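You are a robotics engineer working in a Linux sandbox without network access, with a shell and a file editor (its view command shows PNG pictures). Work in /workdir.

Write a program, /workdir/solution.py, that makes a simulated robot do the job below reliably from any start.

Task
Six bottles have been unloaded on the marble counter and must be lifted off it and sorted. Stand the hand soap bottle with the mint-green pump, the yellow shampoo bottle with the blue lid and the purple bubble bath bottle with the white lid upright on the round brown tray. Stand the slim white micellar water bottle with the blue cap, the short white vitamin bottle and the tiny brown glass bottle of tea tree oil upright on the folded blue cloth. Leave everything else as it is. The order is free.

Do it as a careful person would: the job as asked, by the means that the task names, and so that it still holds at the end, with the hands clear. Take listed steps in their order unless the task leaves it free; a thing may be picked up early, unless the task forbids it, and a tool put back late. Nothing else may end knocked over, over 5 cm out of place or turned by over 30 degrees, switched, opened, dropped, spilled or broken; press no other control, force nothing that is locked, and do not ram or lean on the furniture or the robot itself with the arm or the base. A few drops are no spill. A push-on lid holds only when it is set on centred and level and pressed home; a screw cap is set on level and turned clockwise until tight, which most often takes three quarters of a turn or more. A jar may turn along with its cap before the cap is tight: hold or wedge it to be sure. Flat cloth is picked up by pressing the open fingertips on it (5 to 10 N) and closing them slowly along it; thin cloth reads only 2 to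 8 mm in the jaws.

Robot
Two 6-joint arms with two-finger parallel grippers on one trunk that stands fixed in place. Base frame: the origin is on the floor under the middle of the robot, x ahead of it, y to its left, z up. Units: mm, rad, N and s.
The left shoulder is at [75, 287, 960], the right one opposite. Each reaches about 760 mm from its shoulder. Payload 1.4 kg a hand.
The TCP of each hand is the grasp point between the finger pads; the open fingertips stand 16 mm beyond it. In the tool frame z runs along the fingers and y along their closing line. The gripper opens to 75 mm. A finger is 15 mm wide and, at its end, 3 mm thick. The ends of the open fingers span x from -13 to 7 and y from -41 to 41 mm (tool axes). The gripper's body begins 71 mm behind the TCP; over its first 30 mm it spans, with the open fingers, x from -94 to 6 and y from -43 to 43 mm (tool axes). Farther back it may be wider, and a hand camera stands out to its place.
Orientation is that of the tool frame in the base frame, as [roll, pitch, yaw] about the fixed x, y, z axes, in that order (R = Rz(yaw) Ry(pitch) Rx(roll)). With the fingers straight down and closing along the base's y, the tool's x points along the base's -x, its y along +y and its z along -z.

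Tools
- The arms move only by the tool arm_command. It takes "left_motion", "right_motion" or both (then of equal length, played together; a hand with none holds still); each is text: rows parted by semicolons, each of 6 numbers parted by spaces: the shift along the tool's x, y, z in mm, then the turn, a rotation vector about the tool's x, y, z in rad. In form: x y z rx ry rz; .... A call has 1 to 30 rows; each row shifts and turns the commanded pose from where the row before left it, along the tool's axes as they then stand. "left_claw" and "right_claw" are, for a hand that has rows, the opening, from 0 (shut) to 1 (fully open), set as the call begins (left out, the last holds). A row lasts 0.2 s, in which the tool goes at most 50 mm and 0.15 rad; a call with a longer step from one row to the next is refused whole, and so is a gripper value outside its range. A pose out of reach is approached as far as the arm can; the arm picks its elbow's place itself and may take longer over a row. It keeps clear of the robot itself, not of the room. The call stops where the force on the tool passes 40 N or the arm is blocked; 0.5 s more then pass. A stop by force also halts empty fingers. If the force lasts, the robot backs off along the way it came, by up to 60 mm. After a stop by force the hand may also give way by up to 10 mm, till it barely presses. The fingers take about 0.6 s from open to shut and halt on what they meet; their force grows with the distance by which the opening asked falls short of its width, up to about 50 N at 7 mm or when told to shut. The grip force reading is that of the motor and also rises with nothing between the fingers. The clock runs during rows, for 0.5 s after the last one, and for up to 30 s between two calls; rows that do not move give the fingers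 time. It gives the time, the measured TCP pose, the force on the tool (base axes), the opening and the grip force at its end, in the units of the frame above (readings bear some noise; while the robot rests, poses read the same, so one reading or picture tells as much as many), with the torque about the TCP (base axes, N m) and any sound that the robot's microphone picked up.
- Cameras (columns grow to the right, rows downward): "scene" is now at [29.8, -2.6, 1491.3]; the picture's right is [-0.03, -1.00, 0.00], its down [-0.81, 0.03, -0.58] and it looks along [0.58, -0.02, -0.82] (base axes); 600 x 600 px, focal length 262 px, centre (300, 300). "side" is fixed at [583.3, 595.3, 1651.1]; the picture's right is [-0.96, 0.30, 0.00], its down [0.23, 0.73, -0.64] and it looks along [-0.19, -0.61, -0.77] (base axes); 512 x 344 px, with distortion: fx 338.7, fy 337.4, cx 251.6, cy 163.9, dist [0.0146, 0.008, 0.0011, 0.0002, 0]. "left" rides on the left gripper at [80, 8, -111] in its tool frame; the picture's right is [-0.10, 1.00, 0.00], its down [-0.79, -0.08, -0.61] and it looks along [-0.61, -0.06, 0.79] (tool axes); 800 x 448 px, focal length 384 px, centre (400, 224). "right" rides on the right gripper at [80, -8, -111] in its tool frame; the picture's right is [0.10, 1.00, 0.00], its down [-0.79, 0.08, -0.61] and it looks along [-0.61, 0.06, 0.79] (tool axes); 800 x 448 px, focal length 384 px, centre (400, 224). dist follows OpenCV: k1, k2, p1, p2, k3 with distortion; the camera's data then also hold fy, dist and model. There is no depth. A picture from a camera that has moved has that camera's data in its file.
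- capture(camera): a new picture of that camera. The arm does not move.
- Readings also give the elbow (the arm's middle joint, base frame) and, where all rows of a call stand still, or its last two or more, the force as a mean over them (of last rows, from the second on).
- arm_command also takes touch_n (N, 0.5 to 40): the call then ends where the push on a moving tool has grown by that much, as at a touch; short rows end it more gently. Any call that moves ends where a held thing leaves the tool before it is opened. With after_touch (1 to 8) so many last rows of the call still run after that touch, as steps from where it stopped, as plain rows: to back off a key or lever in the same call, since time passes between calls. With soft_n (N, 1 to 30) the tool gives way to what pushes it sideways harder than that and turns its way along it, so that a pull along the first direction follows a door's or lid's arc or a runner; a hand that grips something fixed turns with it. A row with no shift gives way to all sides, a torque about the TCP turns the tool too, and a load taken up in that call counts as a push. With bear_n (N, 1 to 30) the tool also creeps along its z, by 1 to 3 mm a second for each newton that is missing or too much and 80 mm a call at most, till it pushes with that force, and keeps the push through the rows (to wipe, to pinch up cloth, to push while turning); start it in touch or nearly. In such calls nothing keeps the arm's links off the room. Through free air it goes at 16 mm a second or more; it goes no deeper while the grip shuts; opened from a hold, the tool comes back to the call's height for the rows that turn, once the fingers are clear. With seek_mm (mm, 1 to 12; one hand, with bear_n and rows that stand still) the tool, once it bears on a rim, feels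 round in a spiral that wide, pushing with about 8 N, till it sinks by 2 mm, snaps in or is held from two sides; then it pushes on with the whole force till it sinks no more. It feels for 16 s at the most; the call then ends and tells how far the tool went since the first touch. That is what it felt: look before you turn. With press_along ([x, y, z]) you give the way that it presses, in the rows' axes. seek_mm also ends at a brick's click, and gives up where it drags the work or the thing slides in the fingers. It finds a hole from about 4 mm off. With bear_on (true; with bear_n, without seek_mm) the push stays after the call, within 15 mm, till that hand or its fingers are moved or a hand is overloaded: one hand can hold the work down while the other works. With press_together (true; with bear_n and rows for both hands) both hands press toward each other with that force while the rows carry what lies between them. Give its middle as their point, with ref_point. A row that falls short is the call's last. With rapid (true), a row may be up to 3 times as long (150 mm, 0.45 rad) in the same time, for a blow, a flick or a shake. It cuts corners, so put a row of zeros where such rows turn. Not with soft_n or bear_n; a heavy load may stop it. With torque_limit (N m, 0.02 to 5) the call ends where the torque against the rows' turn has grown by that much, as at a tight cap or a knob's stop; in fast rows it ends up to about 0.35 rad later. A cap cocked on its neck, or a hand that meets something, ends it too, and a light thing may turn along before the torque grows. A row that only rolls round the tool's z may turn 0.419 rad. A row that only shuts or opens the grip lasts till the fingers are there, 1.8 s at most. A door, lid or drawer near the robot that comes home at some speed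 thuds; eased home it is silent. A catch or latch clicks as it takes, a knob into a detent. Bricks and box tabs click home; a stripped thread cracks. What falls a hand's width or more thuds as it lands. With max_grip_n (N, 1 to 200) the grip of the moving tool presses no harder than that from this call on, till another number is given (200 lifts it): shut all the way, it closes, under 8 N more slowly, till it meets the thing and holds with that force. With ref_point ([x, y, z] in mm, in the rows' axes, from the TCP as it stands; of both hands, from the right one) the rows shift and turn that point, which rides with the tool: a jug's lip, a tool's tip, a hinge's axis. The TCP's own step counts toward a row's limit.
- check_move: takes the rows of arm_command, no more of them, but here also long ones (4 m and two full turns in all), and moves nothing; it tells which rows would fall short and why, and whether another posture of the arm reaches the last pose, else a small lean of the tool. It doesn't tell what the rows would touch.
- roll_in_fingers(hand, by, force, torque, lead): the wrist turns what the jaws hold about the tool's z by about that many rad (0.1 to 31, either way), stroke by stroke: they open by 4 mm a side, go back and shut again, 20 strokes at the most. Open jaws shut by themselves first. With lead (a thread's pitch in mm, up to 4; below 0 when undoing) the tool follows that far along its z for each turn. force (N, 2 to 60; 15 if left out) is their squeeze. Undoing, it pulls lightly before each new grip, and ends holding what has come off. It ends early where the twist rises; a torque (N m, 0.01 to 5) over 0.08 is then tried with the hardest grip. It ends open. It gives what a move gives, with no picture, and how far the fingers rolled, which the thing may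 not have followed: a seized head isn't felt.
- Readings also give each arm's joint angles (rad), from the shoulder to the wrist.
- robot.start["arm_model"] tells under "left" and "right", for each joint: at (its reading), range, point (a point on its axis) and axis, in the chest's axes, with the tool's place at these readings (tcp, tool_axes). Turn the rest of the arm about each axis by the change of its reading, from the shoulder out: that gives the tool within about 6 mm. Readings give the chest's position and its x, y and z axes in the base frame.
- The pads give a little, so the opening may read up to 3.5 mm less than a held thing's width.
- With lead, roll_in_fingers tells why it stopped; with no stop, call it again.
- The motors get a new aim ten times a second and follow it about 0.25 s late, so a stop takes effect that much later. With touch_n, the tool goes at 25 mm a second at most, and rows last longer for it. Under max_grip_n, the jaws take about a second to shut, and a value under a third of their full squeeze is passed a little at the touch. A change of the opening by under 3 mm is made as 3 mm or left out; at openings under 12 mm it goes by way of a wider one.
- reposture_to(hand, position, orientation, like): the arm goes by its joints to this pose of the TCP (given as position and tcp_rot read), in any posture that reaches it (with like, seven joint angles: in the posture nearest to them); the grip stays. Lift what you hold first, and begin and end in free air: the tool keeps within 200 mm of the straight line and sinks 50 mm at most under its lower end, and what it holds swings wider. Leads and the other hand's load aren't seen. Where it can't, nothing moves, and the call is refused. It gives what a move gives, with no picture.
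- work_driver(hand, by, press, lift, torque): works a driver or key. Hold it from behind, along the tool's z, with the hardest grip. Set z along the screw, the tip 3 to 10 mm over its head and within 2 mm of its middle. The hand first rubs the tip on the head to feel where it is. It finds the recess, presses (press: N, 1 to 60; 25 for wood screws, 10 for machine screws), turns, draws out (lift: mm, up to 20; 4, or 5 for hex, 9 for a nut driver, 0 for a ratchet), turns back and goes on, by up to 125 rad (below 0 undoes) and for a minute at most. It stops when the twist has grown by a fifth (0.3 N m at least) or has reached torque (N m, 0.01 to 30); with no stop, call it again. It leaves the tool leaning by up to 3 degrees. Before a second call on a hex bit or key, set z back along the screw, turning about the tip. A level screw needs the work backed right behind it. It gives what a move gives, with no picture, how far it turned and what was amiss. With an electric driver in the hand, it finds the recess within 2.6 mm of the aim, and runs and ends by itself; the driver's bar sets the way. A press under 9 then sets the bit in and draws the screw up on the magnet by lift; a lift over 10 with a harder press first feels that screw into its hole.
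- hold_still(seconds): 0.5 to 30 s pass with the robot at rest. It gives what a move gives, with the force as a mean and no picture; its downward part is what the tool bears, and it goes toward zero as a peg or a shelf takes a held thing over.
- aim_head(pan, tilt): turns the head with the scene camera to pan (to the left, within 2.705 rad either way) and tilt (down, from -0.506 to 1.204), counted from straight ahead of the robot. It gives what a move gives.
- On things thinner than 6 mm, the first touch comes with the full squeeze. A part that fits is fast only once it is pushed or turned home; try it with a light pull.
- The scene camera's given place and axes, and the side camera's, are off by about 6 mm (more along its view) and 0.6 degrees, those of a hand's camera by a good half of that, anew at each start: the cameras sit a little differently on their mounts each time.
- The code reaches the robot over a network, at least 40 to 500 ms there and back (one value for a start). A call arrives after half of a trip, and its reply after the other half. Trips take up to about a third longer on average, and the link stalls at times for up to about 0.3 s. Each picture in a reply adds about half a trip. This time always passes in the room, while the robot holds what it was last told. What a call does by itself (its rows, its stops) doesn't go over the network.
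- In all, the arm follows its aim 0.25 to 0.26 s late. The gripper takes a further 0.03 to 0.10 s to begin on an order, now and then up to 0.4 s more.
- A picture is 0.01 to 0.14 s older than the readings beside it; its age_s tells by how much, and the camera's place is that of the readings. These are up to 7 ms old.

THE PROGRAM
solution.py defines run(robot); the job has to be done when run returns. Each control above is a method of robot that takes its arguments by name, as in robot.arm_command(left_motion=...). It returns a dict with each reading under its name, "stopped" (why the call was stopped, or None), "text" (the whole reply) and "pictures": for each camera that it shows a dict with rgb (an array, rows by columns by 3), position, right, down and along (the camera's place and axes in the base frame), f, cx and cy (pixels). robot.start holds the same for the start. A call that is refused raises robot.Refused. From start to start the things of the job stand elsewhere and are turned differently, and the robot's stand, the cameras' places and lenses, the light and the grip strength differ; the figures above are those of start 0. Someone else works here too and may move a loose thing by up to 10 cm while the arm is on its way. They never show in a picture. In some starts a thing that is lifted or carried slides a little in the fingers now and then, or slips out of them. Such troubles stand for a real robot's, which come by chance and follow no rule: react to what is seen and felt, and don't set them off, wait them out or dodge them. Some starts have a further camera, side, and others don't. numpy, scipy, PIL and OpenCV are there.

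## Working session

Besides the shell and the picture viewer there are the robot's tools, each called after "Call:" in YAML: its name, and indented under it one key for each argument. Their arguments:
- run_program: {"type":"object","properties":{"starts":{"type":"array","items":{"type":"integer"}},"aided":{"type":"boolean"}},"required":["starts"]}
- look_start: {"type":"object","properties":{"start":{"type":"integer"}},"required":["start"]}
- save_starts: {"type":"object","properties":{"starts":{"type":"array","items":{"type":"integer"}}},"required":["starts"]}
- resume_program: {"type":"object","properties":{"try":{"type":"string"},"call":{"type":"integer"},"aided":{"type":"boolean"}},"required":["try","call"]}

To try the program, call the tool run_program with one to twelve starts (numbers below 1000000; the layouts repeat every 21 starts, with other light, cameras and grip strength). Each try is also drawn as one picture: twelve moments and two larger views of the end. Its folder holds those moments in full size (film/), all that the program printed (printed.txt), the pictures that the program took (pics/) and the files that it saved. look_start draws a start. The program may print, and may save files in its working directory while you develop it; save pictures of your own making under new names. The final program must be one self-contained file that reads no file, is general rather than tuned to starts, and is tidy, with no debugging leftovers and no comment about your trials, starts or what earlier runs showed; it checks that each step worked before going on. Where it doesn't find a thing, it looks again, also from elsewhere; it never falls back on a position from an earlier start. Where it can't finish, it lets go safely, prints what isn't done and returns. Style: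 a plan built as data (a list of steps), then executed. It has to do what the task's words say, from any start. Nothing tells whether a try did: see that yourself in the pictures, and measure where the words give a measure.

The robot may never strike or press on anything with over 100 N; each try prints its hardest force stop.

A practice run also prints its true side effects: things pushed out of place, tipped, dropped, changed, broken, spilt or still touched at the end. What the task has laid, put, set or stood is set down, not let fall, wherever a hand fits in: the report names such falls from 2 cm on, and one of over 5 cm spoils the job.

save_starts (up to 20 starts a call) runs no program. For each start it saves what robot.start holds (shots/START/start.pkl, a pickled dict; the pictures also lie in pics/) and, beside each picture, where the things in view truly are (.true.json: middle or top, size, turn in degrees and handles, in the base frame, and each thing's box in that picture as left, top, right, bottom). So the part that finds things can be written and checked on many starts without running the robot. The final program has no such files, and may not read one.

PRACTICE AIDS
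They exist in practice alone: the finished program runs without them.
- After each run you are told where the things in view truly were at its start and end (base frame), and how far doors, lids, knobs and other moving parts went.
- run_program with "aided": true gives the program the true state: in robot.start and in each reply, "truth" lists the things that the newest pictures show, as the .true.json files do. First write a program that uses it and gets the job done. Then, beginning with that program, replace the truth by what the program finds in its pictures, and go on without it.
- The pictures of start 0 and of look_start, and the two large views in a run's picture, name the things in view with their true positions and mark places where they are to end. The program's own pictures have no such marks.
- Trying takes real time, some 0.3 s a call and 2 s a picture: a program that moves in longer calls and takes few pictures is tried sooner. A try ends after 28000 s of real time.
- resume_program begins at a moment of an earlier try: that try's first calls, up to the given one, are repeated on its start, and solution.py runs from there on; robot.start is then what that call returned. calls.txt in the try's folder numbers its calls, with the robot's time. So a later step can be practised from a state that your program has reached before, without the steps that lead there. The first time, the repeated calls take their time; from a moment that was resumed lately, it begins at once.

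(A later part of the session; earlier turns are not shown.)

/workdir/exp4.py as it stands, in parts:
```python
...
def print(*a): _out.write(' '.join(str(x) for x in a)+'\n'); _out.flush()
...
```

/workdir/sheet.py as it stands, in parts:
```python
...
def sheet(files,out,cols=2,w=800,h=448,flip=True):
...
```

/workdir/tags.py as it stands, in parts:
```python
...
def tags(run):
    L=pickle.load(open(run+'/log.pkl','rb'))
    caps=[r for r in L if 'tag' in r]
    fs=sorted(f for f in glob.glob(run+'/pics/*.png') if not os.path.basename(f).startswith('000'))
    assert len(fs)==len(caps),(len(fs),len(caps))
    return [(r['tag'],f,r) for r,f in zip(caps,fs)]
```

View /workdir/v/a.png

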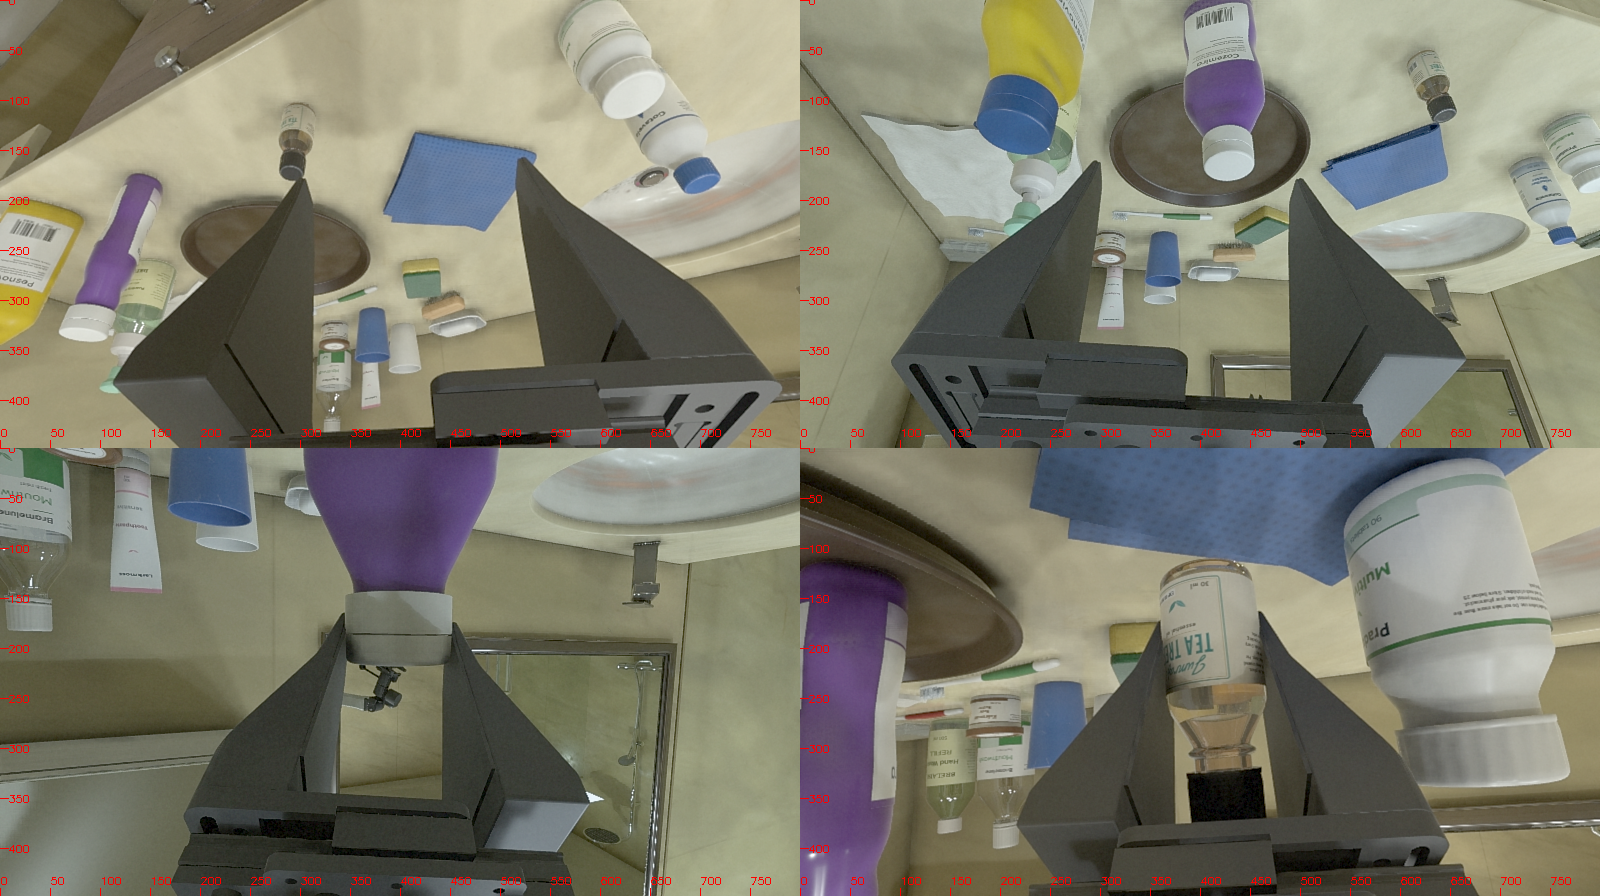

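```bash
mkdir -p /workdir/dev && cd /workdir && cat > dev/see0.py <<'E'
import itertools, pickle, sys, glob, os
from dataclasses import dataclass, field
import cv2, numpy as np
from scipy.spatial.transform import Rotation
sys.path.insert(0,'/workdir')
np.set_printoptions(precision=1,suppress=True,linewidth=220)
UP=np.array([0,0,1.])
def unit(v): return v/np.linalg.norm(v,axis=-1,keepdims=True)
def dot(a,b): return np.sum(a*b,-1)
def turn(r): return Rotation.from_rotvec(r).as_matrix()
def rotvec_of(m): return Rotation.from_matrix(m).as_rotvec()
TN={'soap':'hand soap bottle','shampoo':'junior shampoo bottle','bubble':'bubble bath bottle','micellar':'micellar water bottle','vitamin':'pill bottle','oil':'oil dropper bottle','tray':'round tray','cloth':'folded cleaning cloth'}
PROFILES={
 'soap':[(0,29,29,'label'),(4,32,32,'label'),(82,32,32,'green'),(100,32,32,'green'),(112,29,29,'green'),(122,19,19,'white'),(123,21,21,'white'),(146,21,21,'white'),(149,18,18,'white'),(149.5,6,6,'white'),(165,6,6,'mint'),(165.5,11.5,11.5,'mint'),(182,11.5,11.5,'mint'),(185,15.5,15.5,'mint'),(191,15.5,15.5,'mint'),(193,12,12,'mint')],
 'shampoo':[(0,34,19,'ylab'),(5,38,22,'ylab'),(120,38,22,'yellow'),(140,38,22,'yellow'),(150,35,21,'yellow'),(175,17,17,'yellow'),(176.5,17,17,'blue'),(177,19.5,19.5,'blue'),(203,19.5,19.5,'blue'),(205,17.5,17.5,'blue')],
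 'bubble':[(0,30,18,'purple'),(5,34,21,'purple'),(20,34,21,'plab'),(40,33.5,21,'plab'),(70,31,19.5,'plab'),(95,33.5,21,'purple'),(118,34,21,'purple'),(130,31,20,'purple'),(158,16,16,'purple'),(159.5,16,16,'white'),(160,19,19,'white'),(184,19,19,'white'),(186,17,17,'white')],
 'micellar':[(0,20,20,'white'),(4,24,24,'white'),(88,24,24,'white'),(94,22,22,'white'),(112,11,11,'white'),(117.5,11,11,'blue'),(118,13.3,13.3,'blue'),(134,13.3,13.3,'blue'),(136,11.5,11.5,'blue')],
 'vitamin':[(0,22,22,'white'),(4,26,26,'white'),(60,26,26,'white'),(66,24.5,24.5,'white'),(74,19,19,'white'),(80.5,19,19,'white'),(81,21.5,21.5,'white'),(97,21.5,21.5,'white'),(99,19.5,19.5,'white')],
 'oil':[(0,14,14,'amber'),(3,16,16,'tan'),(40,16,16,'amber'),(46,15,15,'amber'),(56,9.5,9.5,'amber'),(64.5,9.5,9.5,'black'),(65,11.5,11.5,'black'),(81.5,11.5,11.5,'black'),(83,10,10,'black')],
 'tray':[(0,128,128,'brown'),(22,139,139,'brown'),(24,138,138,'brown')],
 'cloth':[(0,80,83,'blue'),(20,79,82,'blue')],
}
POWER={'cloth':30}
class Shape:
    def __init__(s,profile,power=2,sides=64):
        s.power=power; rings=[]; col=[]
        prof=list(profile)+[(profile[-1][0]+.01,.01,.01,profile[-1][3])]
        for lo,hi in zip(prof,prof[1:]):
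            n=int(np.ceil(max(hi[0]-lo[0],abs(hi[1]-lo[1])/3)/5))
            rings+=list(np.linspace(lo[:3],hi[:3],n+1)[:-1]); col+=[lo[3]]*n
        s.rings=np.array(rings+[prof[-1][:3]],float); s.colours=np.array(col)
        ang=np.arange(sides+1)*2*np.pi/sides
        c=np.stack([np.cos(ang),np.sin(ang)],-1); c/=((np.abs(c)**power).sum(-1)**(1/power))[:,None]
        V=np.concatenate([s.rings[:,None,1:]*c,np.broadcast_to(s.rings[:,None,:1],(len(s.rings),sides+1,1))],-1)
        s.V=V; s.mid=(V[:-1,:-1]+V[1:,:-1]+V[:-1,1:]+V[1:,1:])/4
        s.area=np.cross(V[:-1,1:]-V[1:,:-1],V[1:,1:]-V[:-1,:-1])/2
        s.height,s.radius=s.rings[-1,0],np.linalg.norm(V[...,:2],axis=-1).max()
    def hides(s,points,eye):
        ray=unit(eye-points); flat=np.maximum(np.linalg.norm(ray[:,:2],axis=1),1e-3)
        near=-dot(points[:,:2],ray[:,:2])/flat**2
        t0=np.maximum(near-s.radius/flat,1.); t1=np.minimum(np.minimum(near+s.radius/flat,np.linalg.norm(eye-points,axis=1)),np.where(ray[:,2]>0,(s.height-points[:,2])/np.maximum(ray[:,2],1e-3),1e4))
        q=points[:,None]+ray[:,None]*(t0[:,None]+(t1-t0)[:,None]*np.linspace(0,1,20))[...,None]
        a=np.interp(q[...,2]+0,s.rings[:,0],s.rings[:,1],0,0)-.8; b=np.interp(q[...,2],s.rings[:,0],s.rings[:,2],0,0)-.8
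        ins=(a>0)&(np.abs(q[...,0]/np.maximum(a,1))**s.power+np.abs(q[...,1]/np.maximum(b,1))**s.power<1)
        return ins.any(1)&(t1>t0)
    def outline(s,eye):
        F=dot(s.area,eye-s.mid)>0; V=s.V
        k,m=np.nonzero(F!=np.roll(F,1,1)); mi=np.where(F[k,m],m,m-1)
        A=[V[k,m]];B=[V[k+1,m]];K=[k];M=[mi];T=[np.zeros(len(k),int)]
        below=np.vstack([np.zeros_like(F[:1]),F[:-1]]); change=np.r_[False,s.colours[1:]!=s.colours[:-1]]
        k,m=np.nonzero((F!=below)); 
        A.append(V[k,m]);B.append(V[k,m+1]);K.append(np.where(F[k,m],k,k-1));M.append(m);T.append(np.ones(len(k),int))
        a,b,k,m,t=map(np.concatenate,(A,B,K,M,T)); p=(a+b)/2
        ok=~s.hides(p,eye)
        return p[ok],(b-a)[ok],s.mid[k,m][ok],unit(s.area[k,m])[ok],k[ok],t[ok]
SHAPES={n:Shape(p,POWER.get(n,2)) for n,p in PROFILES.items()}
class View:
    def __init__(s,pic,rgb,tool=None,opening=75,side=None):
        s.rgb=rgb; s.eye=np.array(pic['position'],float); ax=np.stack([pic['right'],pic['down'],pic['along']],1); u,_,v=np.linalg.svd(ax); s.axes=u@v
        s.f,s.c=pic['f'],np.array([pic['cx'],pic['cy']])-.5
        s.im=cv2.GaussianBlur(rgb.astype(np.float32),(0,0),.8)
        s.pivot=s.eye.copy() if tool is None else tool[0].copy(); s.tool=tool
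        s.free=np.ones(rgb.shape[:2],np.float32)
        if tool is not None:
            m=np.zeros(rgb.shape[:2],np.uint8); sg=1 if side=='left' else -1
            for poly in hand_parts(opening):
                P=np.array(poly,float)*[1,sg,1]@tool[1].T+tool[0]
                cv2.fillConvexPoly(m,cv2.convexHull(s.project(P).astype(np.int32)),1)
            s.free=1-cv2.dilate(m,np.ones((17,17),np.uint8)).astype(np.float32)
    def project(s,P):
        q=(P-s.eye)@s.axes; return s.c+s.f*q[...,:2]/np.maximum(q[...,2:],1)
    def nudge(s,d):
        R=turn(d[3:]); s.eye=s.pivot+d[:3]+R@(s.eye-s.pivot); s.pivot=s.pivot+d[:3]; s.axes=R@s.axes
def hand_parts(o):
    h=o/2
    fin=[(7,0,16),(7,3,16),(-8,0,16),(4,9,-6),(4,31,-55),(-40,0,-62),(-40,31,-66)]
    return [[(x,s*(h+y),z) for x,y,z in fin] for s in(1,-1)]+[[(4,h-31,-60),(4,h+31,-60),(4,h-31,-80),(4,h+31,-80)],[(-10,-45,-62),(-10,45,-62),(10,-45,-85),(10,45,-85)]]
def look(img,px):
    sh=px.shape[:-1]; p=px.reshape(-1,2).astype(np.float32); n=len(p); pad=(-n)%512
    p=np.vstack([p,np.zeros((pad,2),np.float32)]).reshape(-1,512,2)
    o=cv2.remap(img,p,None,cv2.INTER_LINEAR,borderMode=cv2.BORDER_CONSTANT)
    return o.reshape(-1,*img.shape[2:])[:n].reshape(*sh,*img.shape[2:])
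def contour(view,shape,pose,others=()):
    pt,ax=pose
    p,t,mid,nrm,k,ty=shape.outline((view.eye-pt)@ax)
    P=p@ax.T+pt; px=view.project(P); tan=view.project(P+t@ax.T/2)-view.project(P-t@ax.T/2)
    L=np.linalg.norm(tan,axis=1)+1e-9; n=np.stack([tan[:,1],-tan[:,0]],1)/L[:,None]
    n*=np.where(dot(n,view.project(mid@ax.T+pt)-px)>0,-1,1)[:,None]
    ok=(look(view.free,px)>.99)&((P-view.eye)@view.axes[:,2]>40)&(np.minimum(px,np.array(view.free.shape[::-1])-px).min(1)>4)
    for sh,(p2,a2) in others:
        ok&=~sh.hides((P-p2)@a2,(view.eye-p2)@a2)
    q=(P-view.eye)@view.axes
    g=np.concatenate([n,-dot(n,q[:,:2]/q[:,2:])[:,None]],1)*view.f/q[:,2:]@view.axes.T
    return dict(P=P[ok],px=px[ok],n=n[ok],L=L[ok],g=g[ok],k=k[ok],ty=ty[ok],share=L[ok].sum()/L.sum(),p=p[ok],nrm=nrm[ok])
def response(view,c,R,step=1.):
    d=np.arange(-R-1,R+1.01,step); t=c['n'][:,::-1]*[1,-1]
    base=c['px'][:,None]+d[:,None]*c['n'][:,None]
    v=sum(look(view.im,base+o*t[:,None]) for o in(-2,0,2))/3
    k=int(round(1/step)); dv=(v[:,2*k:]-v[:,:-2*k]); m=(v[:,2*k:]+v[:,:-2*k]).mean(-1)/2+25
    tone=dv.mean(-1,keepdims=True); g=np.sqrt((tone[...,0]**2+3*((dv-tone)**2).sum(-1)))/m
    peak=cv2.dilate(g,np.ones((1,4*k+1),np.uint8))+1e-6
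    return d[k:-k],(g/peak)**4*peak**2/(peak**2+.06**2)
def refine(view,bodies,cam_sigma,sigmas=(6,4,3,2,1.5,1,1,.8)):
    """bodies: list of [shape,pose,sigma6]"""
    n=len(bodies); x=np.zeros(6*n+6); prior=1/np.concatenate([cam_sigma]+[b[2] for b in bodies])**2
    for sg in sigmas:
        H=np.diag(prior); r=-prior*x
        for i,b in enumerate(bodies):
            c=contour(view,b[0],b[1],[(o[0],o[1]) for o in bodies if o is not b and o[0].height>30])
            if len(c['L'])<5: continue
            d,resp=response(view,c,int(2.5*sg)+1,1 if sg>1.6 else .5)
            w=resp*np.exp(-.5*(d/sg)**2)*(d[1]-d[0]); tot=w.sum(1); m=(w*d).sum(1)/(tot+1e-9); W=tot/(tot+.25)*c['L']/8/max(sg,1)**2
            J=np.zeros((len(m),len(x))); J[:,:6]=-np.hstack([c['g'],np.cross(c['P']-view.pivot,c['g'])]); J[:,6*i+6:6*i+12]=np.hstack([c['g'],np.cross(c['P']-b[1][0],c['g'])])
            H+=J.T@(J*W[:,None]); r+=J.T@(W*m)
        dx=np.linalg.solve(H,r); x+=dx; view.nudge(dx[:6])
        for i,b in enumerate(bodies): b[1]=(b[1][0]+dx[6*i+6:6*i+9],turn(dx[6*i+9:6*i+12])@b[1][1])
    return x,np.sqrt(np.diag(np.linalg.inv(H)))
def support(view,b,bodies):
    c=contour(view,b[0],b[1],[(o[0],o[1]) for o in bodies if o is not b and o[0].height>30])
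    if len(c['L'])<5: return 0,0
    d,resp=response(view,c,1); return (resp.max(1)*c['L']).sum()/c['L'].sum(),c['L'].sum()
def draw(view,bodies,k=1):
    im=cv2.resize((255*(view.rgb[...,::-1]/255.)**.7).astype(np.uint8),None,fx=k,fy=k,interpolation=cv2.INTER_CUBIC)
    for b in bodies:
        c=contour(view,b[0],b[1],[(o[0],o[1]) for o in bodies if o is not b and o[0].height>30])
        for p in c['px']: cv2.circle(im,tuple(((p+.5)*k).astype(int)),0 if k<2 else 1,(0,0,255),-1)
    cs,_=cv2.findContours(cv2.resize((view.free<.5).astype(np.uint8),None,fx=k,fy=k),cv2.RETR_LIST,cv2.CHAIN_APPROX_SIMPLE); cv2.drawContours(im,cs,-1,(0,255,0),1)
    return im
def truth_poses(truth):
    o={}
    for n,v in TN.items():
        ts=[t for t in truth if t['name']==v]
        if not ts: continue
        t=ts[0]
        if n=='tray': p=[*t.get('top',t.get('centre'))[:2],800]
        elif n=='cloth': p=[*t['centre'][:2],800]
        else: p=[*t['centre'][:2],t['foot_top_z'][0]]
        o[n]=((np.array(p,float),turn([0,0,np.radians(t['yaw'])])),t.get('tilt',0))
    return o
def load(run):
    from tags import tags
    last={}
    for t,f,r in tags(run):
        cam=r['cam']; tool=None; op=75
        if cam in('left','right'):
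            tool=(np.array(r['read'][cam+'_position'],float),Rotation.from_euler('xyz',r['read'][cam+'_tcp_rot']).as_matrix()); op=r['read'][cam+'_opening']
        last.update(truth_poses(r['truth']))
        yield dict(tag=t,file=f,cam=cam,tool=tool,opening=op,truth=dict(last),pic=r['pictures'][cam],read=r['read'])
def mkview(e): return View(e['pic'],cv2.imread(e['file'])[...,::-1],e['tool'],e['opening'],e['cam'])
E
cat > dev/boot.py <<'E'
exec(open('dev/see0.py').read())
def coarse(view,bodies,rng):
    cs=[contour(view,b[0],b[1],[(o[0],o[1]) for o in bodies if o is not b and o[0].height>30]) for b in bodies]
    cs=[c for c in cs if len(c['L'])>5]
    if not cs: return
    c={k:np.concatenate([x[k] for x in cs]) for k in('P','px','n','L','g')}
    sel=rng.choice(len(c['L']),400,p=c['L']/c['L'].sum()); c={k:v[sel] for k,v in c.items()}
    gx=cv2.Sobel(view.im,cv2.CV_32F,1,0)/4; gy=cv2.Sobel(view.im,cv2.CV_32F,0,1)/4; m=view.im.mean(-1)+25; maps=[]
    for a in np.arange(8)*np.pi/8:
        def e(a):
            dv=gx*np.cos(a)+gy*np.sin(a); t=dv.mean(-1,keepdims=True); return (t[...,0]**2+3*((dv-t)**2).sum(-1))/m**2
        g1,g2=e(a),e(a+np.pi/2); r=np.maximum(g1-5*g2,0)/(g1+g2+.08**2)*view.free
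        r=cv2.dilate(r.astype(np.float32),np.ones((3,3))); maps.append(cv2.GaussianBlur(r,(0,0),1.5)-cv2.GaussianBlur(r,(0,0),12))
    maps=np.array(maps); bins=np.round(np.arctan2(c['n'][:,1],c['n'][:,0])/(np.pi/8)).astype(int)%8
    S=np.array([7,7,7,.05,.05,.05]); mean=np.zeros(6); C=np.diag(S**2)
    for it in range(7):
        D=rng.multivariate_normal(mean,C,4000 if it<2 else 1000); R=Rotation.from_rotvec(D[:,3:]).as_matrix()
        eye=view.pivot+D[:,:3]+R@(view.eye-view.pivot); q=np.einsum('npi,nij->npj',c['P'][None]-eye[:,None],R@view.axes,optimize=True)
        px=np.round(view.c+view.f*q[...,:2]/q[...,2:]).astype(int); ok=(px>=0).all(-1)&(px[...,0]<maps.shape[2])&(px[...,1]<maps.shape[1])
        sc=(maps[bins,np.clip(px[...,1],0,maps.shape[1]-1),np.clip(px[...,0],0,maps.shape[2]-1)]*ok).mean(1)-.002*((D/S)**2).sum(1)
        top=D[np.argsort(-sc)[:40 if it<3 else 25]]; mean=top.mean(0); C=np.cov(top.T)*1.3+np.diag((S/25)**2); best=top[0]
    view.nudge(best); return best
def fit(e,rng):
    v=mkview(e); names=[n for n,(p,t) in e['truth'].items() if t<=1]
    B=[[SHAPES[n],e['truth'][n][0],np.array([.4,.4,.3,.002,.002,.01]) if n!='cloth' else np.array([3,3,1,.002,.002,.03])] for n in names]
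    if e['tool'] is not None: coarse(v,B,rng)
    x,sd=refine(v,B,np.array([15,15,15,.08,.08,.08]),(4,3,2,2,1.5,1,1,.8,.8))
    return v,B,names,sd
if __name__=='__main__':
    from sheet import sheet
    rng=np.random.default_rng(0); ims=[]
    for e in load(sys.argv[1]):
        if e['tag'].split()[0] in('survey','pre') and len(ims)<8:
            v,B,names,sd=fit(e,rng); v0=mkview(e)
            print(e['tag'],(v.pivot-v0.pivot)@e['tool'][1],np.degrees(rotvec_of(v.axes@v0.axes.T)@e['tool'][1]),sd[:3],[round(support(v,b,B)[0],2) for b in B])
            ims.append(draw(v,B))
    sheet(ims,'v/a.png',2)
E
time python3 dev/boot.py runs/006_start7
```

```text
survey [ 1.3 -1.   0.5] [-1.6 -1.1 -0.5] [0.6 0.5 0.6] [np.float64(0.81), np.float64(0.87), np.float64(0.95), np.float64(0.82), np.float64(0.82), np.float64(0.9), np.float64(0.95), np.float64(0.68)]
survey [ 5.6  0.7 -6.6] [-1.4 -2.1  0.4] [1.  0.7 1. ] [0, 0, 0, np.float64(0.68), np.float64(0.8), 0, np.float64(0.93), np.float64(0.81)]
survey [ 9.4 -2.8  4.8] [0.6 1.9 1.1] [0.5 0.5 0.4] [np.float64(0.76), np.float64(0.94), np.float64(0.91), np.float64(0.85), np.float64(0.72), np.float64(0.9), np.float64(0.9), np.float64(0.95)]
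pre bubble [12.  -2.6  7.1] [0.3 2.  0.9] [0.4 0.4 0.3] [np.float64(0.81), np.float64(0.84), np.float64(0.9), np.float64(0.92), 0, np.float64(0.92), np.float64(0.81), np.float64(0.72)]
pre shampoo [ 9.   2.2 11.2] [-0.1  2.6  1.4] [0.7 0.6 0.4] [np.float64(0.85), np.float64(0.94), np.float64(0.92), 0, 0, 0, np.float64(0.89), 0]
pre soap [3.9 2.6 9.6] [-0.3  4.1  0.5] [0.5 0.5 0.4] [np.float64(0.83), np.float64(0.9), np.float64(0.92), 0, 0, 0, np.float64(0.83), 0]
pre oil [ 3.2  0.1 -1.2] [-2.9 -1.2  0.3] [0.6 0.6 0.4] [np.float64(0.83), np.float64(0.88), np.float64(0.82), 0, 0, np.float64(0.91), np.float64(0.81), np.float64(0.95)]
pre vitamin [-2.5 -1.2  1.7] [-0.9  1.2 -0.7] [0.6 0.4 0.4] [np.float64(0.93), 0, 0, np.float64(0.86), np.float64(0.86), 0, np.float64(0.9), np.float64(0.72)]
real	0m12.152s
user	0m11.255s
sys	0m0.941s
```

View /workdir/v/a.png

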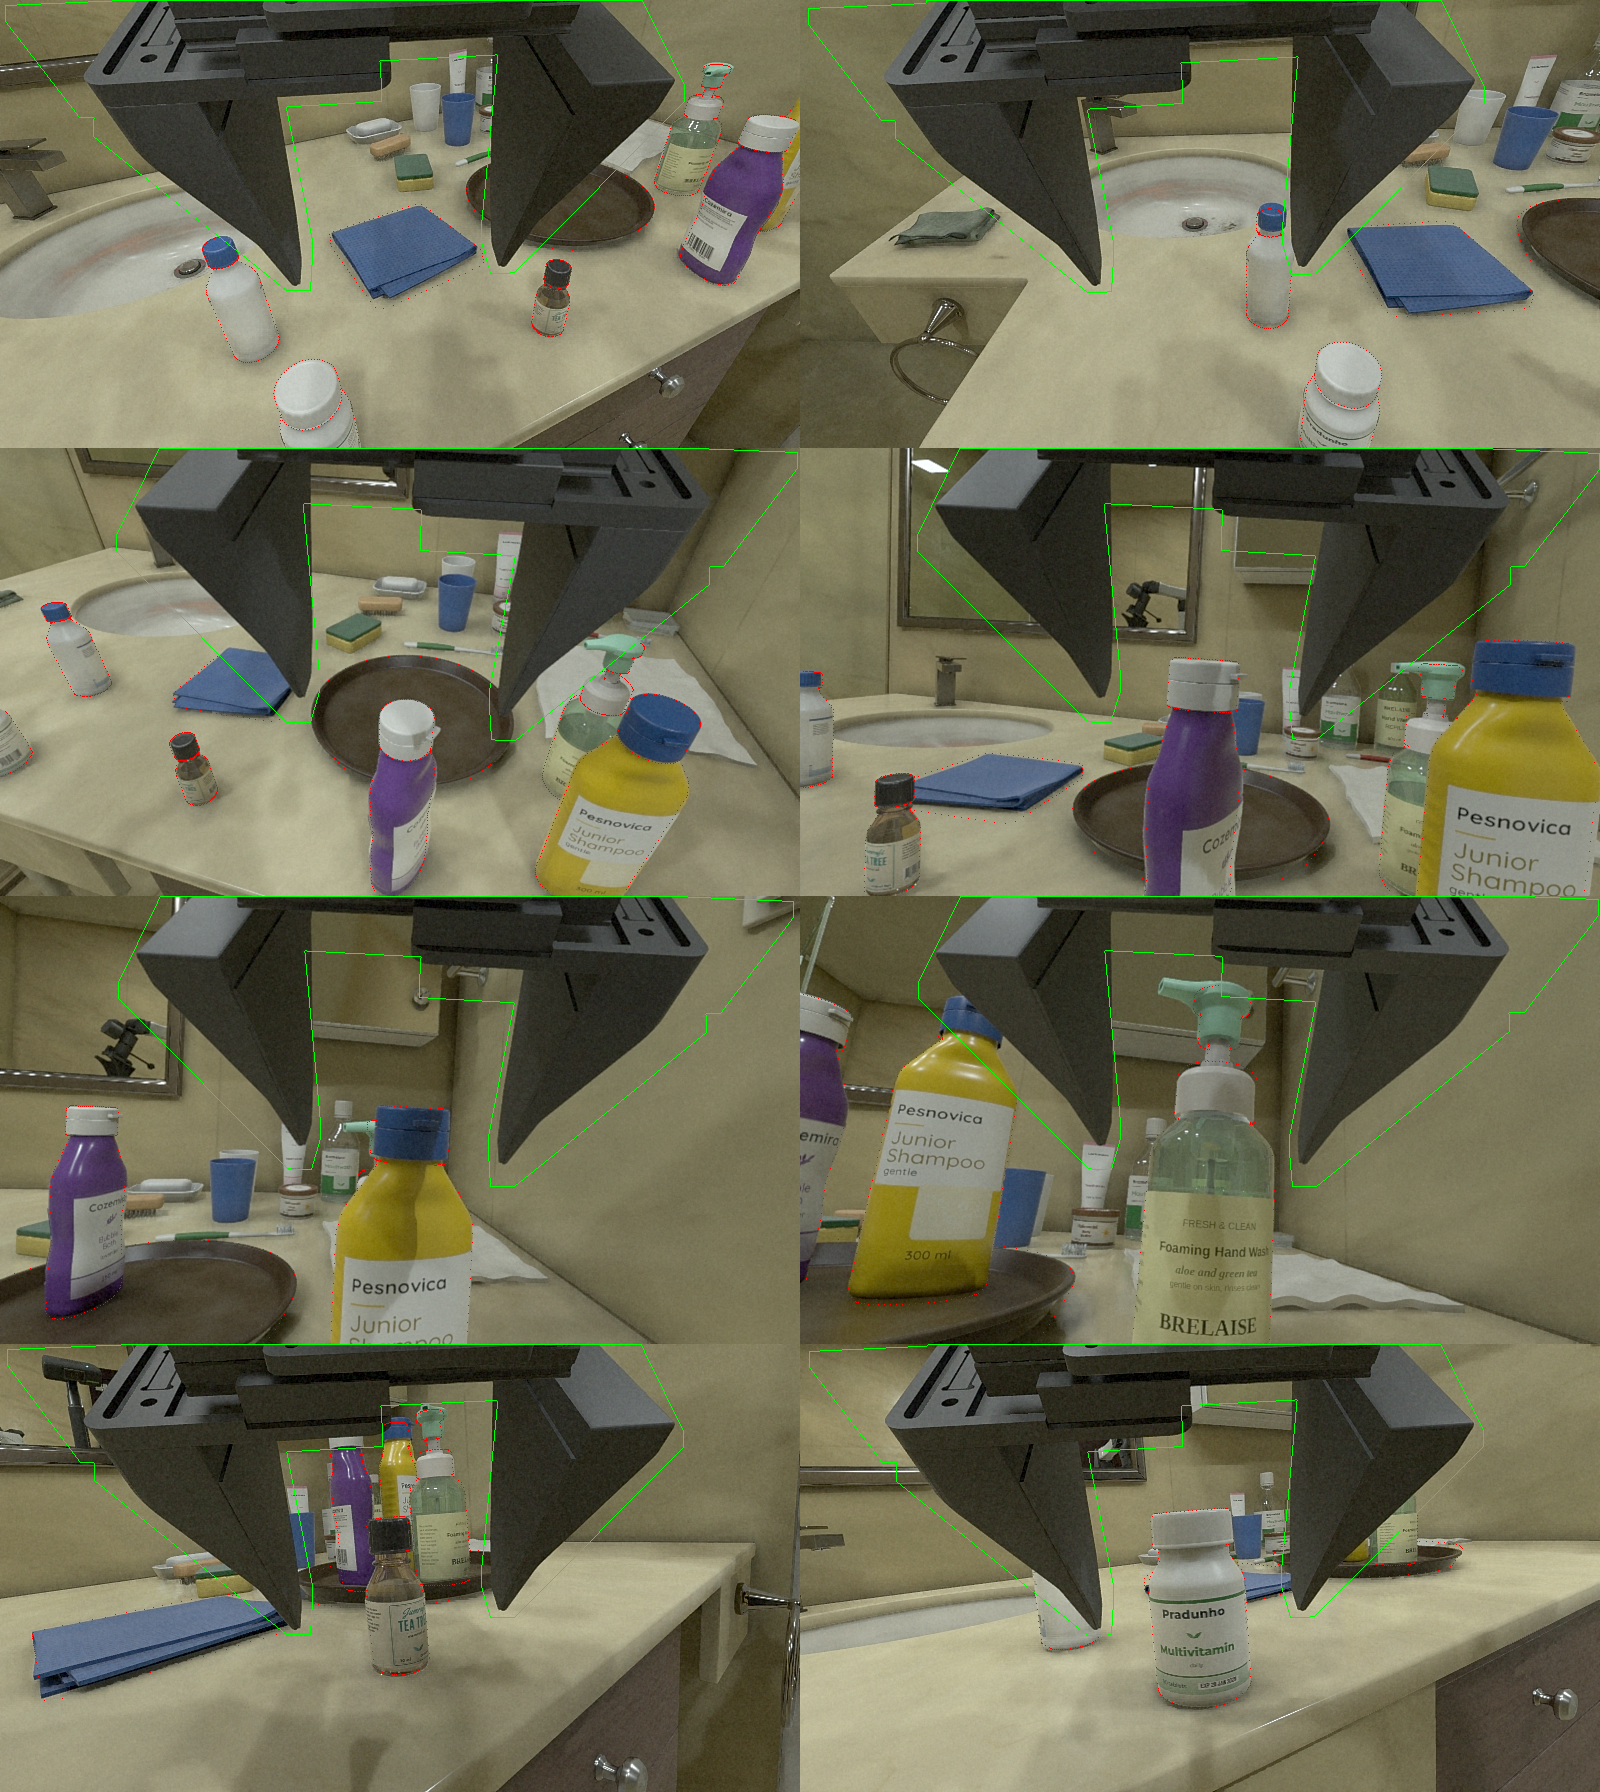

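```bash
cd /workdir && mkdir -p dev/fits && cat > dev/bootall.py <<'E'
exec(open('dev/boot.py').read().split("if __name__")[0])
cv2.setNumThreads(1)
for run in sys.argv[1:]:
    rng=np.random.default_rng(0); out=[]
    for e in load(run):
        k=e['tag'].split()[0]
        if k not in('survey','pre','far','near','back','over','clear','end','lift','carry'): continue
        if k=='carry' and e['cam']=='scene': continue
        if k in('over','lift','carry'):
            n=e['tag'].split()[1]; e['held']=n; e['held_truth']=e['truth'].pop(n)
        try: v,B,names,sd=fit(e,rng)
        except Exception as x: print(run,e['tag'],x); continue
        e['fit']=dict(eye=v.eye,axes=v.axes,pivot=v.pivot,sd=sd,poses={n:b[1] for n,b in zip(names,B)},support={n:support(v,b,B) for n,b in zip(names,B)})
        out.append(e)
    pickle.dump(out,open('dev/fits/'+os.path.basename(run)+'.pkl','wb'))
E
export OMP_NUM_THREADS=1 OPENBLAS_NUM_THREADS=1
(python3 dev/bootall.py runs/006_start{2,3,5,6,7} runs/005_start1 > dev/l1.txt 2>&1 &) ; time python3 dev/bootall.py runs/006_start{8,9,10,11,12} runs/005_start4; sleep 20; cat dev/l1.txt; ls dev/fits
```

```text
005_start1.pkl
005_start4.pkl
006_start10.pkl
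006_start11.pkl
006_start12.pkl
006_start2.pkl
006_start3.pkl
006_start5.pkl
006_start6.pkl
006_start7.pkl
006_start8.pkl
006_start9.pkl
real	5m16.962s
user	4m54.007s
sys	0m17.310s
```

```bash
cd /workdir && cat > dev/prof.py <<'E'
exec(open('dev/see0.py').read())
import collections
E=[e for f in sorted(glob.glob('dev/fits/*.pkl')) for e in pickle.load(open(f,'rb'))]
def fitted(e):
    v=mkview(e); v.eye,v.axes,v.pivot=e['fit']['eye'],e['fit']['axes'],e['fit']['pivot']; return v
acc=collections.defaultdict(list)
for e in E:
    if e['tool'] is None: continue
    sp=e['fit']['support']; tot=sum(b for a,b in sp.values())
    if tot<500 or sum(a*b for a,b in sp.values())/tot<.75: continue
    v=fitted(e); P=e['fit']['poses']
    for n,pose in P.items():
        dist=np.linalg.norm(pose[0]-v.eye)
        if dist>(420 if n not in('tray','cloth') else 600) or sp[n][1]<50: continue
        c=contour(v,SHAPES[n],pose,[(SHAPES[o],P[o]) for o in P if o!=n and SHAPES[o].height>30])
        d,r=response(v,c,5,.5); w=r*np.exp(-.5*(d/4)**2); j=w.argmax(1); ok=r[np.arange(len(j)),j]>.5
        mm=d[j]/np.linalg.norm(c['g'],axis=1); gd=unit(c['g'])@pose[1]
        for k,t,m,p,g in zip(c['k'][ok],c['ty'][ok],mm[ok],c['p'][ok],gd[ok]): acc[n].append((k,t,m,*p,*g))
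pickle.dump(dict(acc),open('dev/acc.pkl','wb'))
ims=[]
for n in TN:
    a=np.array(acc[n]); sh=SHAPES[n]; im=np.full((900,200,3),255,np.uint8)
    if n in('tray','cloth'): continue
    k=4.2
    for sel,col,off in((np.abs(a[:,3])>3*np.abs(a[:,4]),(200,0,0),1),(np.abs(a[:,4])>2.0*np.abs(a[:,3]),(0,140,0),2)):
        b=a[sel&(np.abs(a[:,8])<.8)]; q=b[:,3:6]+b[:,2:3]*b[:,6:9]
        for z0 in np.unique(b[:,5].round(1)):
            s=np.abs(b[:,5]-z0)<.06
            if s.sum()>4: cv2.circle(im,(int(np.median(np.hypot(q[s,0],q[s,1]))*k),int(880-np.median(q[s,2])*k)),2,col,-1)
    for j in(1,2): cv2.polylines(im,[np.stack([sh.rings[:,j]*k,880-sh.rings[:,0]*k],1).astype(np.int32)],False,(0,0,255),1)
    for z in range(0,210,10): cv2.putText(im,str(z),(0,int(884-z*k)),0,.35,(0,0,0),1)
    for r in range(0,45,5): cv2.line(im,(int(r*k),885),(int(r*k),895),(0,0,0),1)
    ims.append(im)
    h=a[(np.abs(a[:,8])>.8)&(a[:,1]==1)]
    print(n,[(z,round(np.median(h[np.abs(h[:,5]-z)<.06,2]*np.sign(h[np.abs(h[:,5]-z)<.06,8])),1)) for z in np.unique(h[:,5].round(1)).tolist() if (np.abs(h[:,5]-z)<.06).sum()>150])
cv2.imwrite('v/a.png',cv2.resize(np.hstack(ims),None,fx=1.3,fy=1.3))
for n in('shampoo','bubble'):
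    a=np.array(acc[n]); b=a[(a[:,1]==0)&(a[:,5]>25)&(a[:,5]<115)]; ang=np.degrees(np.arctan2(np.abs(b[:,7]),np.abs(b[:,6])))
    print(n,[round(float(np.median(b[(ang>=t)&(ang<t+10),2])),1) for t in range(0,90,10)])
a=np.array(acc['tray']); print([(z,[round(float(np.median(a[(np.abs(a[:,5]-z)<.06)&s,2])),1) for s in(a[:,8]>.4,np.abs(a[:,8])<.4,a[:,8]<-.4)],int((np.abs(a[:,5]-z)<.06).sum())) for z in np.unique(a[:,5].round(1)).tolist()])
E
python3 dev/prof.py 2>&1 | grep -v -i warn | sed 's/np.float64//g' | cut -c1-600
```

```text
  return _methods._mean(a, axis=axis, dtype=dtype,
  ret = ret.dtype.type(ret / rcount)
soap [(0.0, (0.9)), (149.0, (-0.4)), (165.0, (-0.7)), (165.5, (-0.6)), (191.0, (0.3)), (193.0, (0.4))]
shampoo [(0.0, (0.5)), (176.5, (0.3)), (177.0, (1.6)), (205.0, (0.0))]
bubble [(0.0, (0.6)), (159.5, (0.5)), (160.0, (0.9)), (186.0, (0.0))]
micellar [(0.0, (0.0)), (117.5, (0.2)), (118.0, (0.3)), (136.0, (0.0))]
vitamin [(0.0, (0.0)), (80.5, (0.2)), (81.0, (0.3)), (99.0, (0.0))]
oil [(0.0, (0.3)), (64.5, (0.3)), (65.0, (0.6)), (83.0, (-0.4))]
shampoo [0.0, 0.0, 0.3, 0.3, 0.3, 0.5, 0.6, 0.3, 0.3]
bubble [0.0, 0.3, 0.5, 0.8, 0.8, 0.8, 0.6, 0.0, 0.4]
[(0.0, [nan, nan, 0.0], 1948), (2.2, [nan, nan, -0.5], 218), (6.6, [nan, nan, -1.0], 210), (11.0, [nan, nan, -0.5], 220), (15.4, [nan, nan, -0.4], 235), (19.8, [nan, nan, 0.3], 241), (22.0, [0.0, 0.0, 0.5], 1089), (23.0, [0.0, nan, nan], 262), (24.0, [0.0, nan, nan], 3679)]
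```

View /workdir/v/a.png

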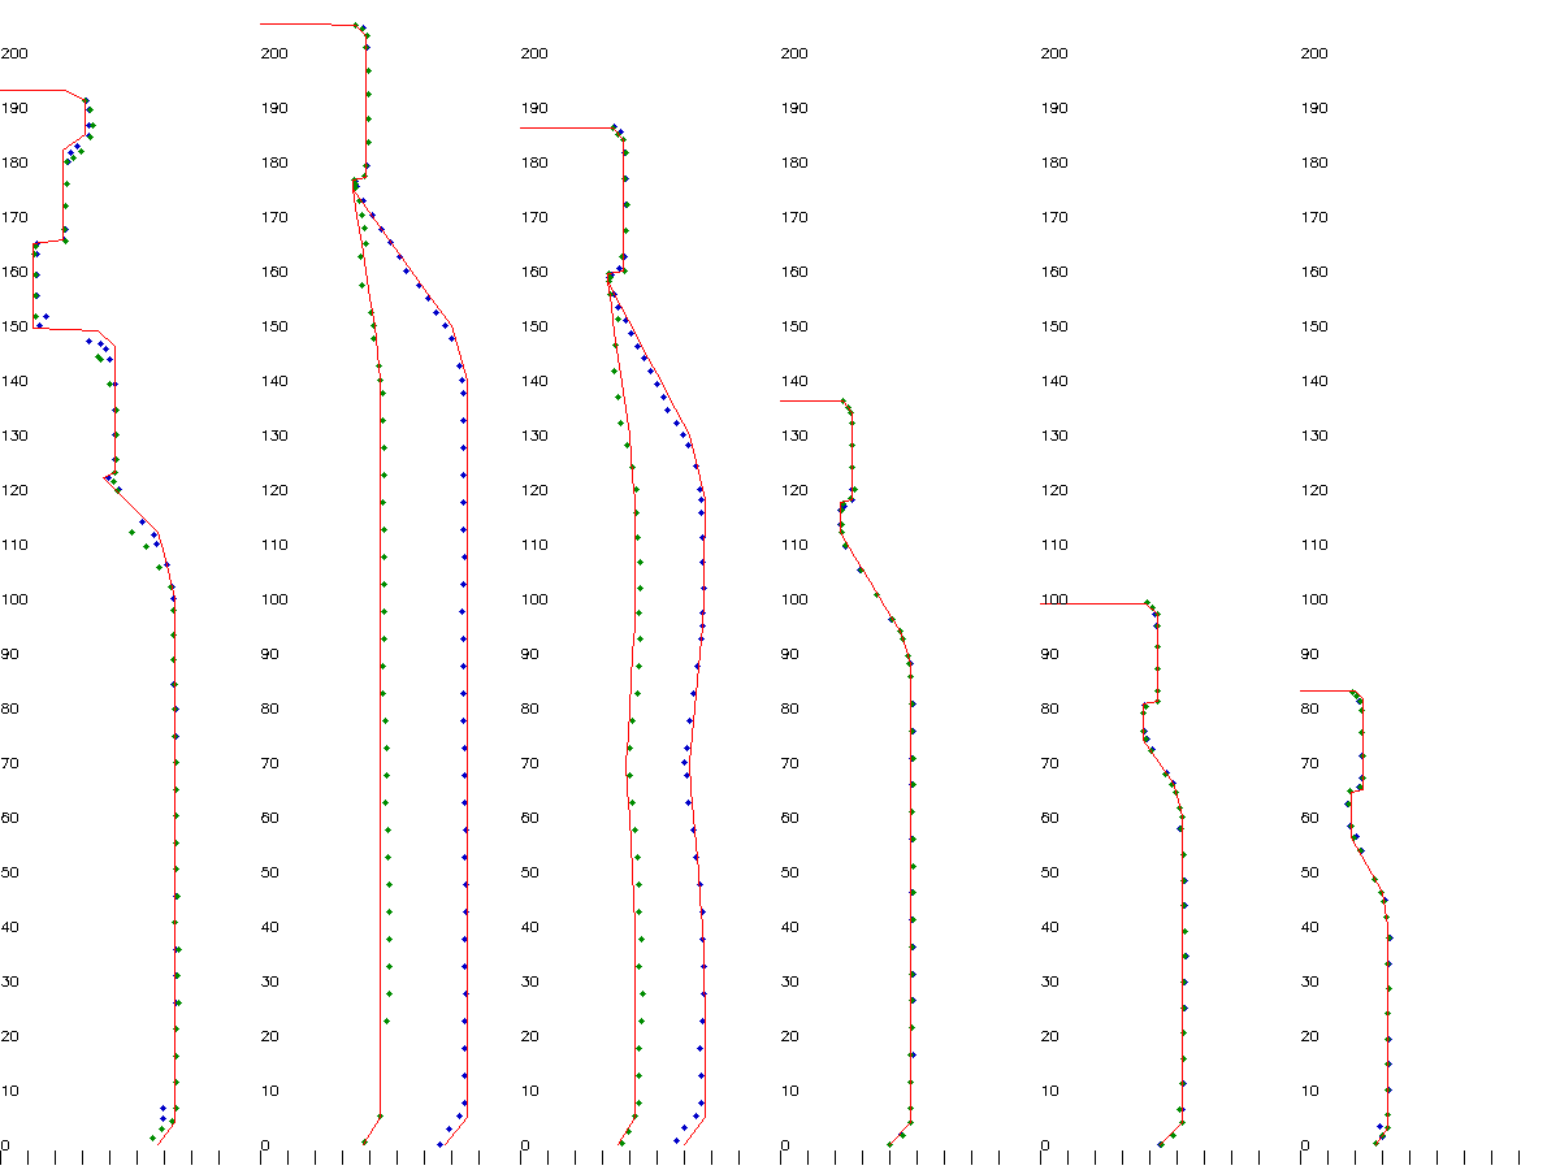

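```bash
cd /workdir && cat > dev/tips.py <<'E'
exec(open('dev/see0.py').read())
rows=[]
for s in(2,6,11):
    row=[]
    for cam in('left','right'):
        e=[e for e in load(f'runs/006_start{s}') if e['cam']==cam and e['tag'].startswith('survey')][-1]
        v=mkview(e); im=(255*(v.rgb[...,::-1]/255.)**.55).astype(np.uint8)
        for sg in(-1,1):
            P=np.array([(7,37.5,16),(-13,37.5,16),(7,41,16),(0,37.5,0)])*[1,sg,1]@e['tool'][1].T+e['tool'][0]; px=v.project(P); c=px[0].astype(int)
            cr=cv2.resize(im[c[1]-35:c[1]+65,c[0]-50:c[0]+50],None,fx=4,fy=4,interpolation=cv2.INTER_CUBIC)
            for p,col in zip(px,[(0,0,255),(0,255,0),(255,0,0),(255,0,255)]): cv2.circle(cr,tuple(((p-c+[50.5,35.5])*4).astype(int)),3,col,-1)
            row.append(cr)
    rows.append(np.hstack(row))
cv2.imwrite('v/a.png',np.vstack(rows))
E
python3 dev/tips.py
```

```text
(no output)
```

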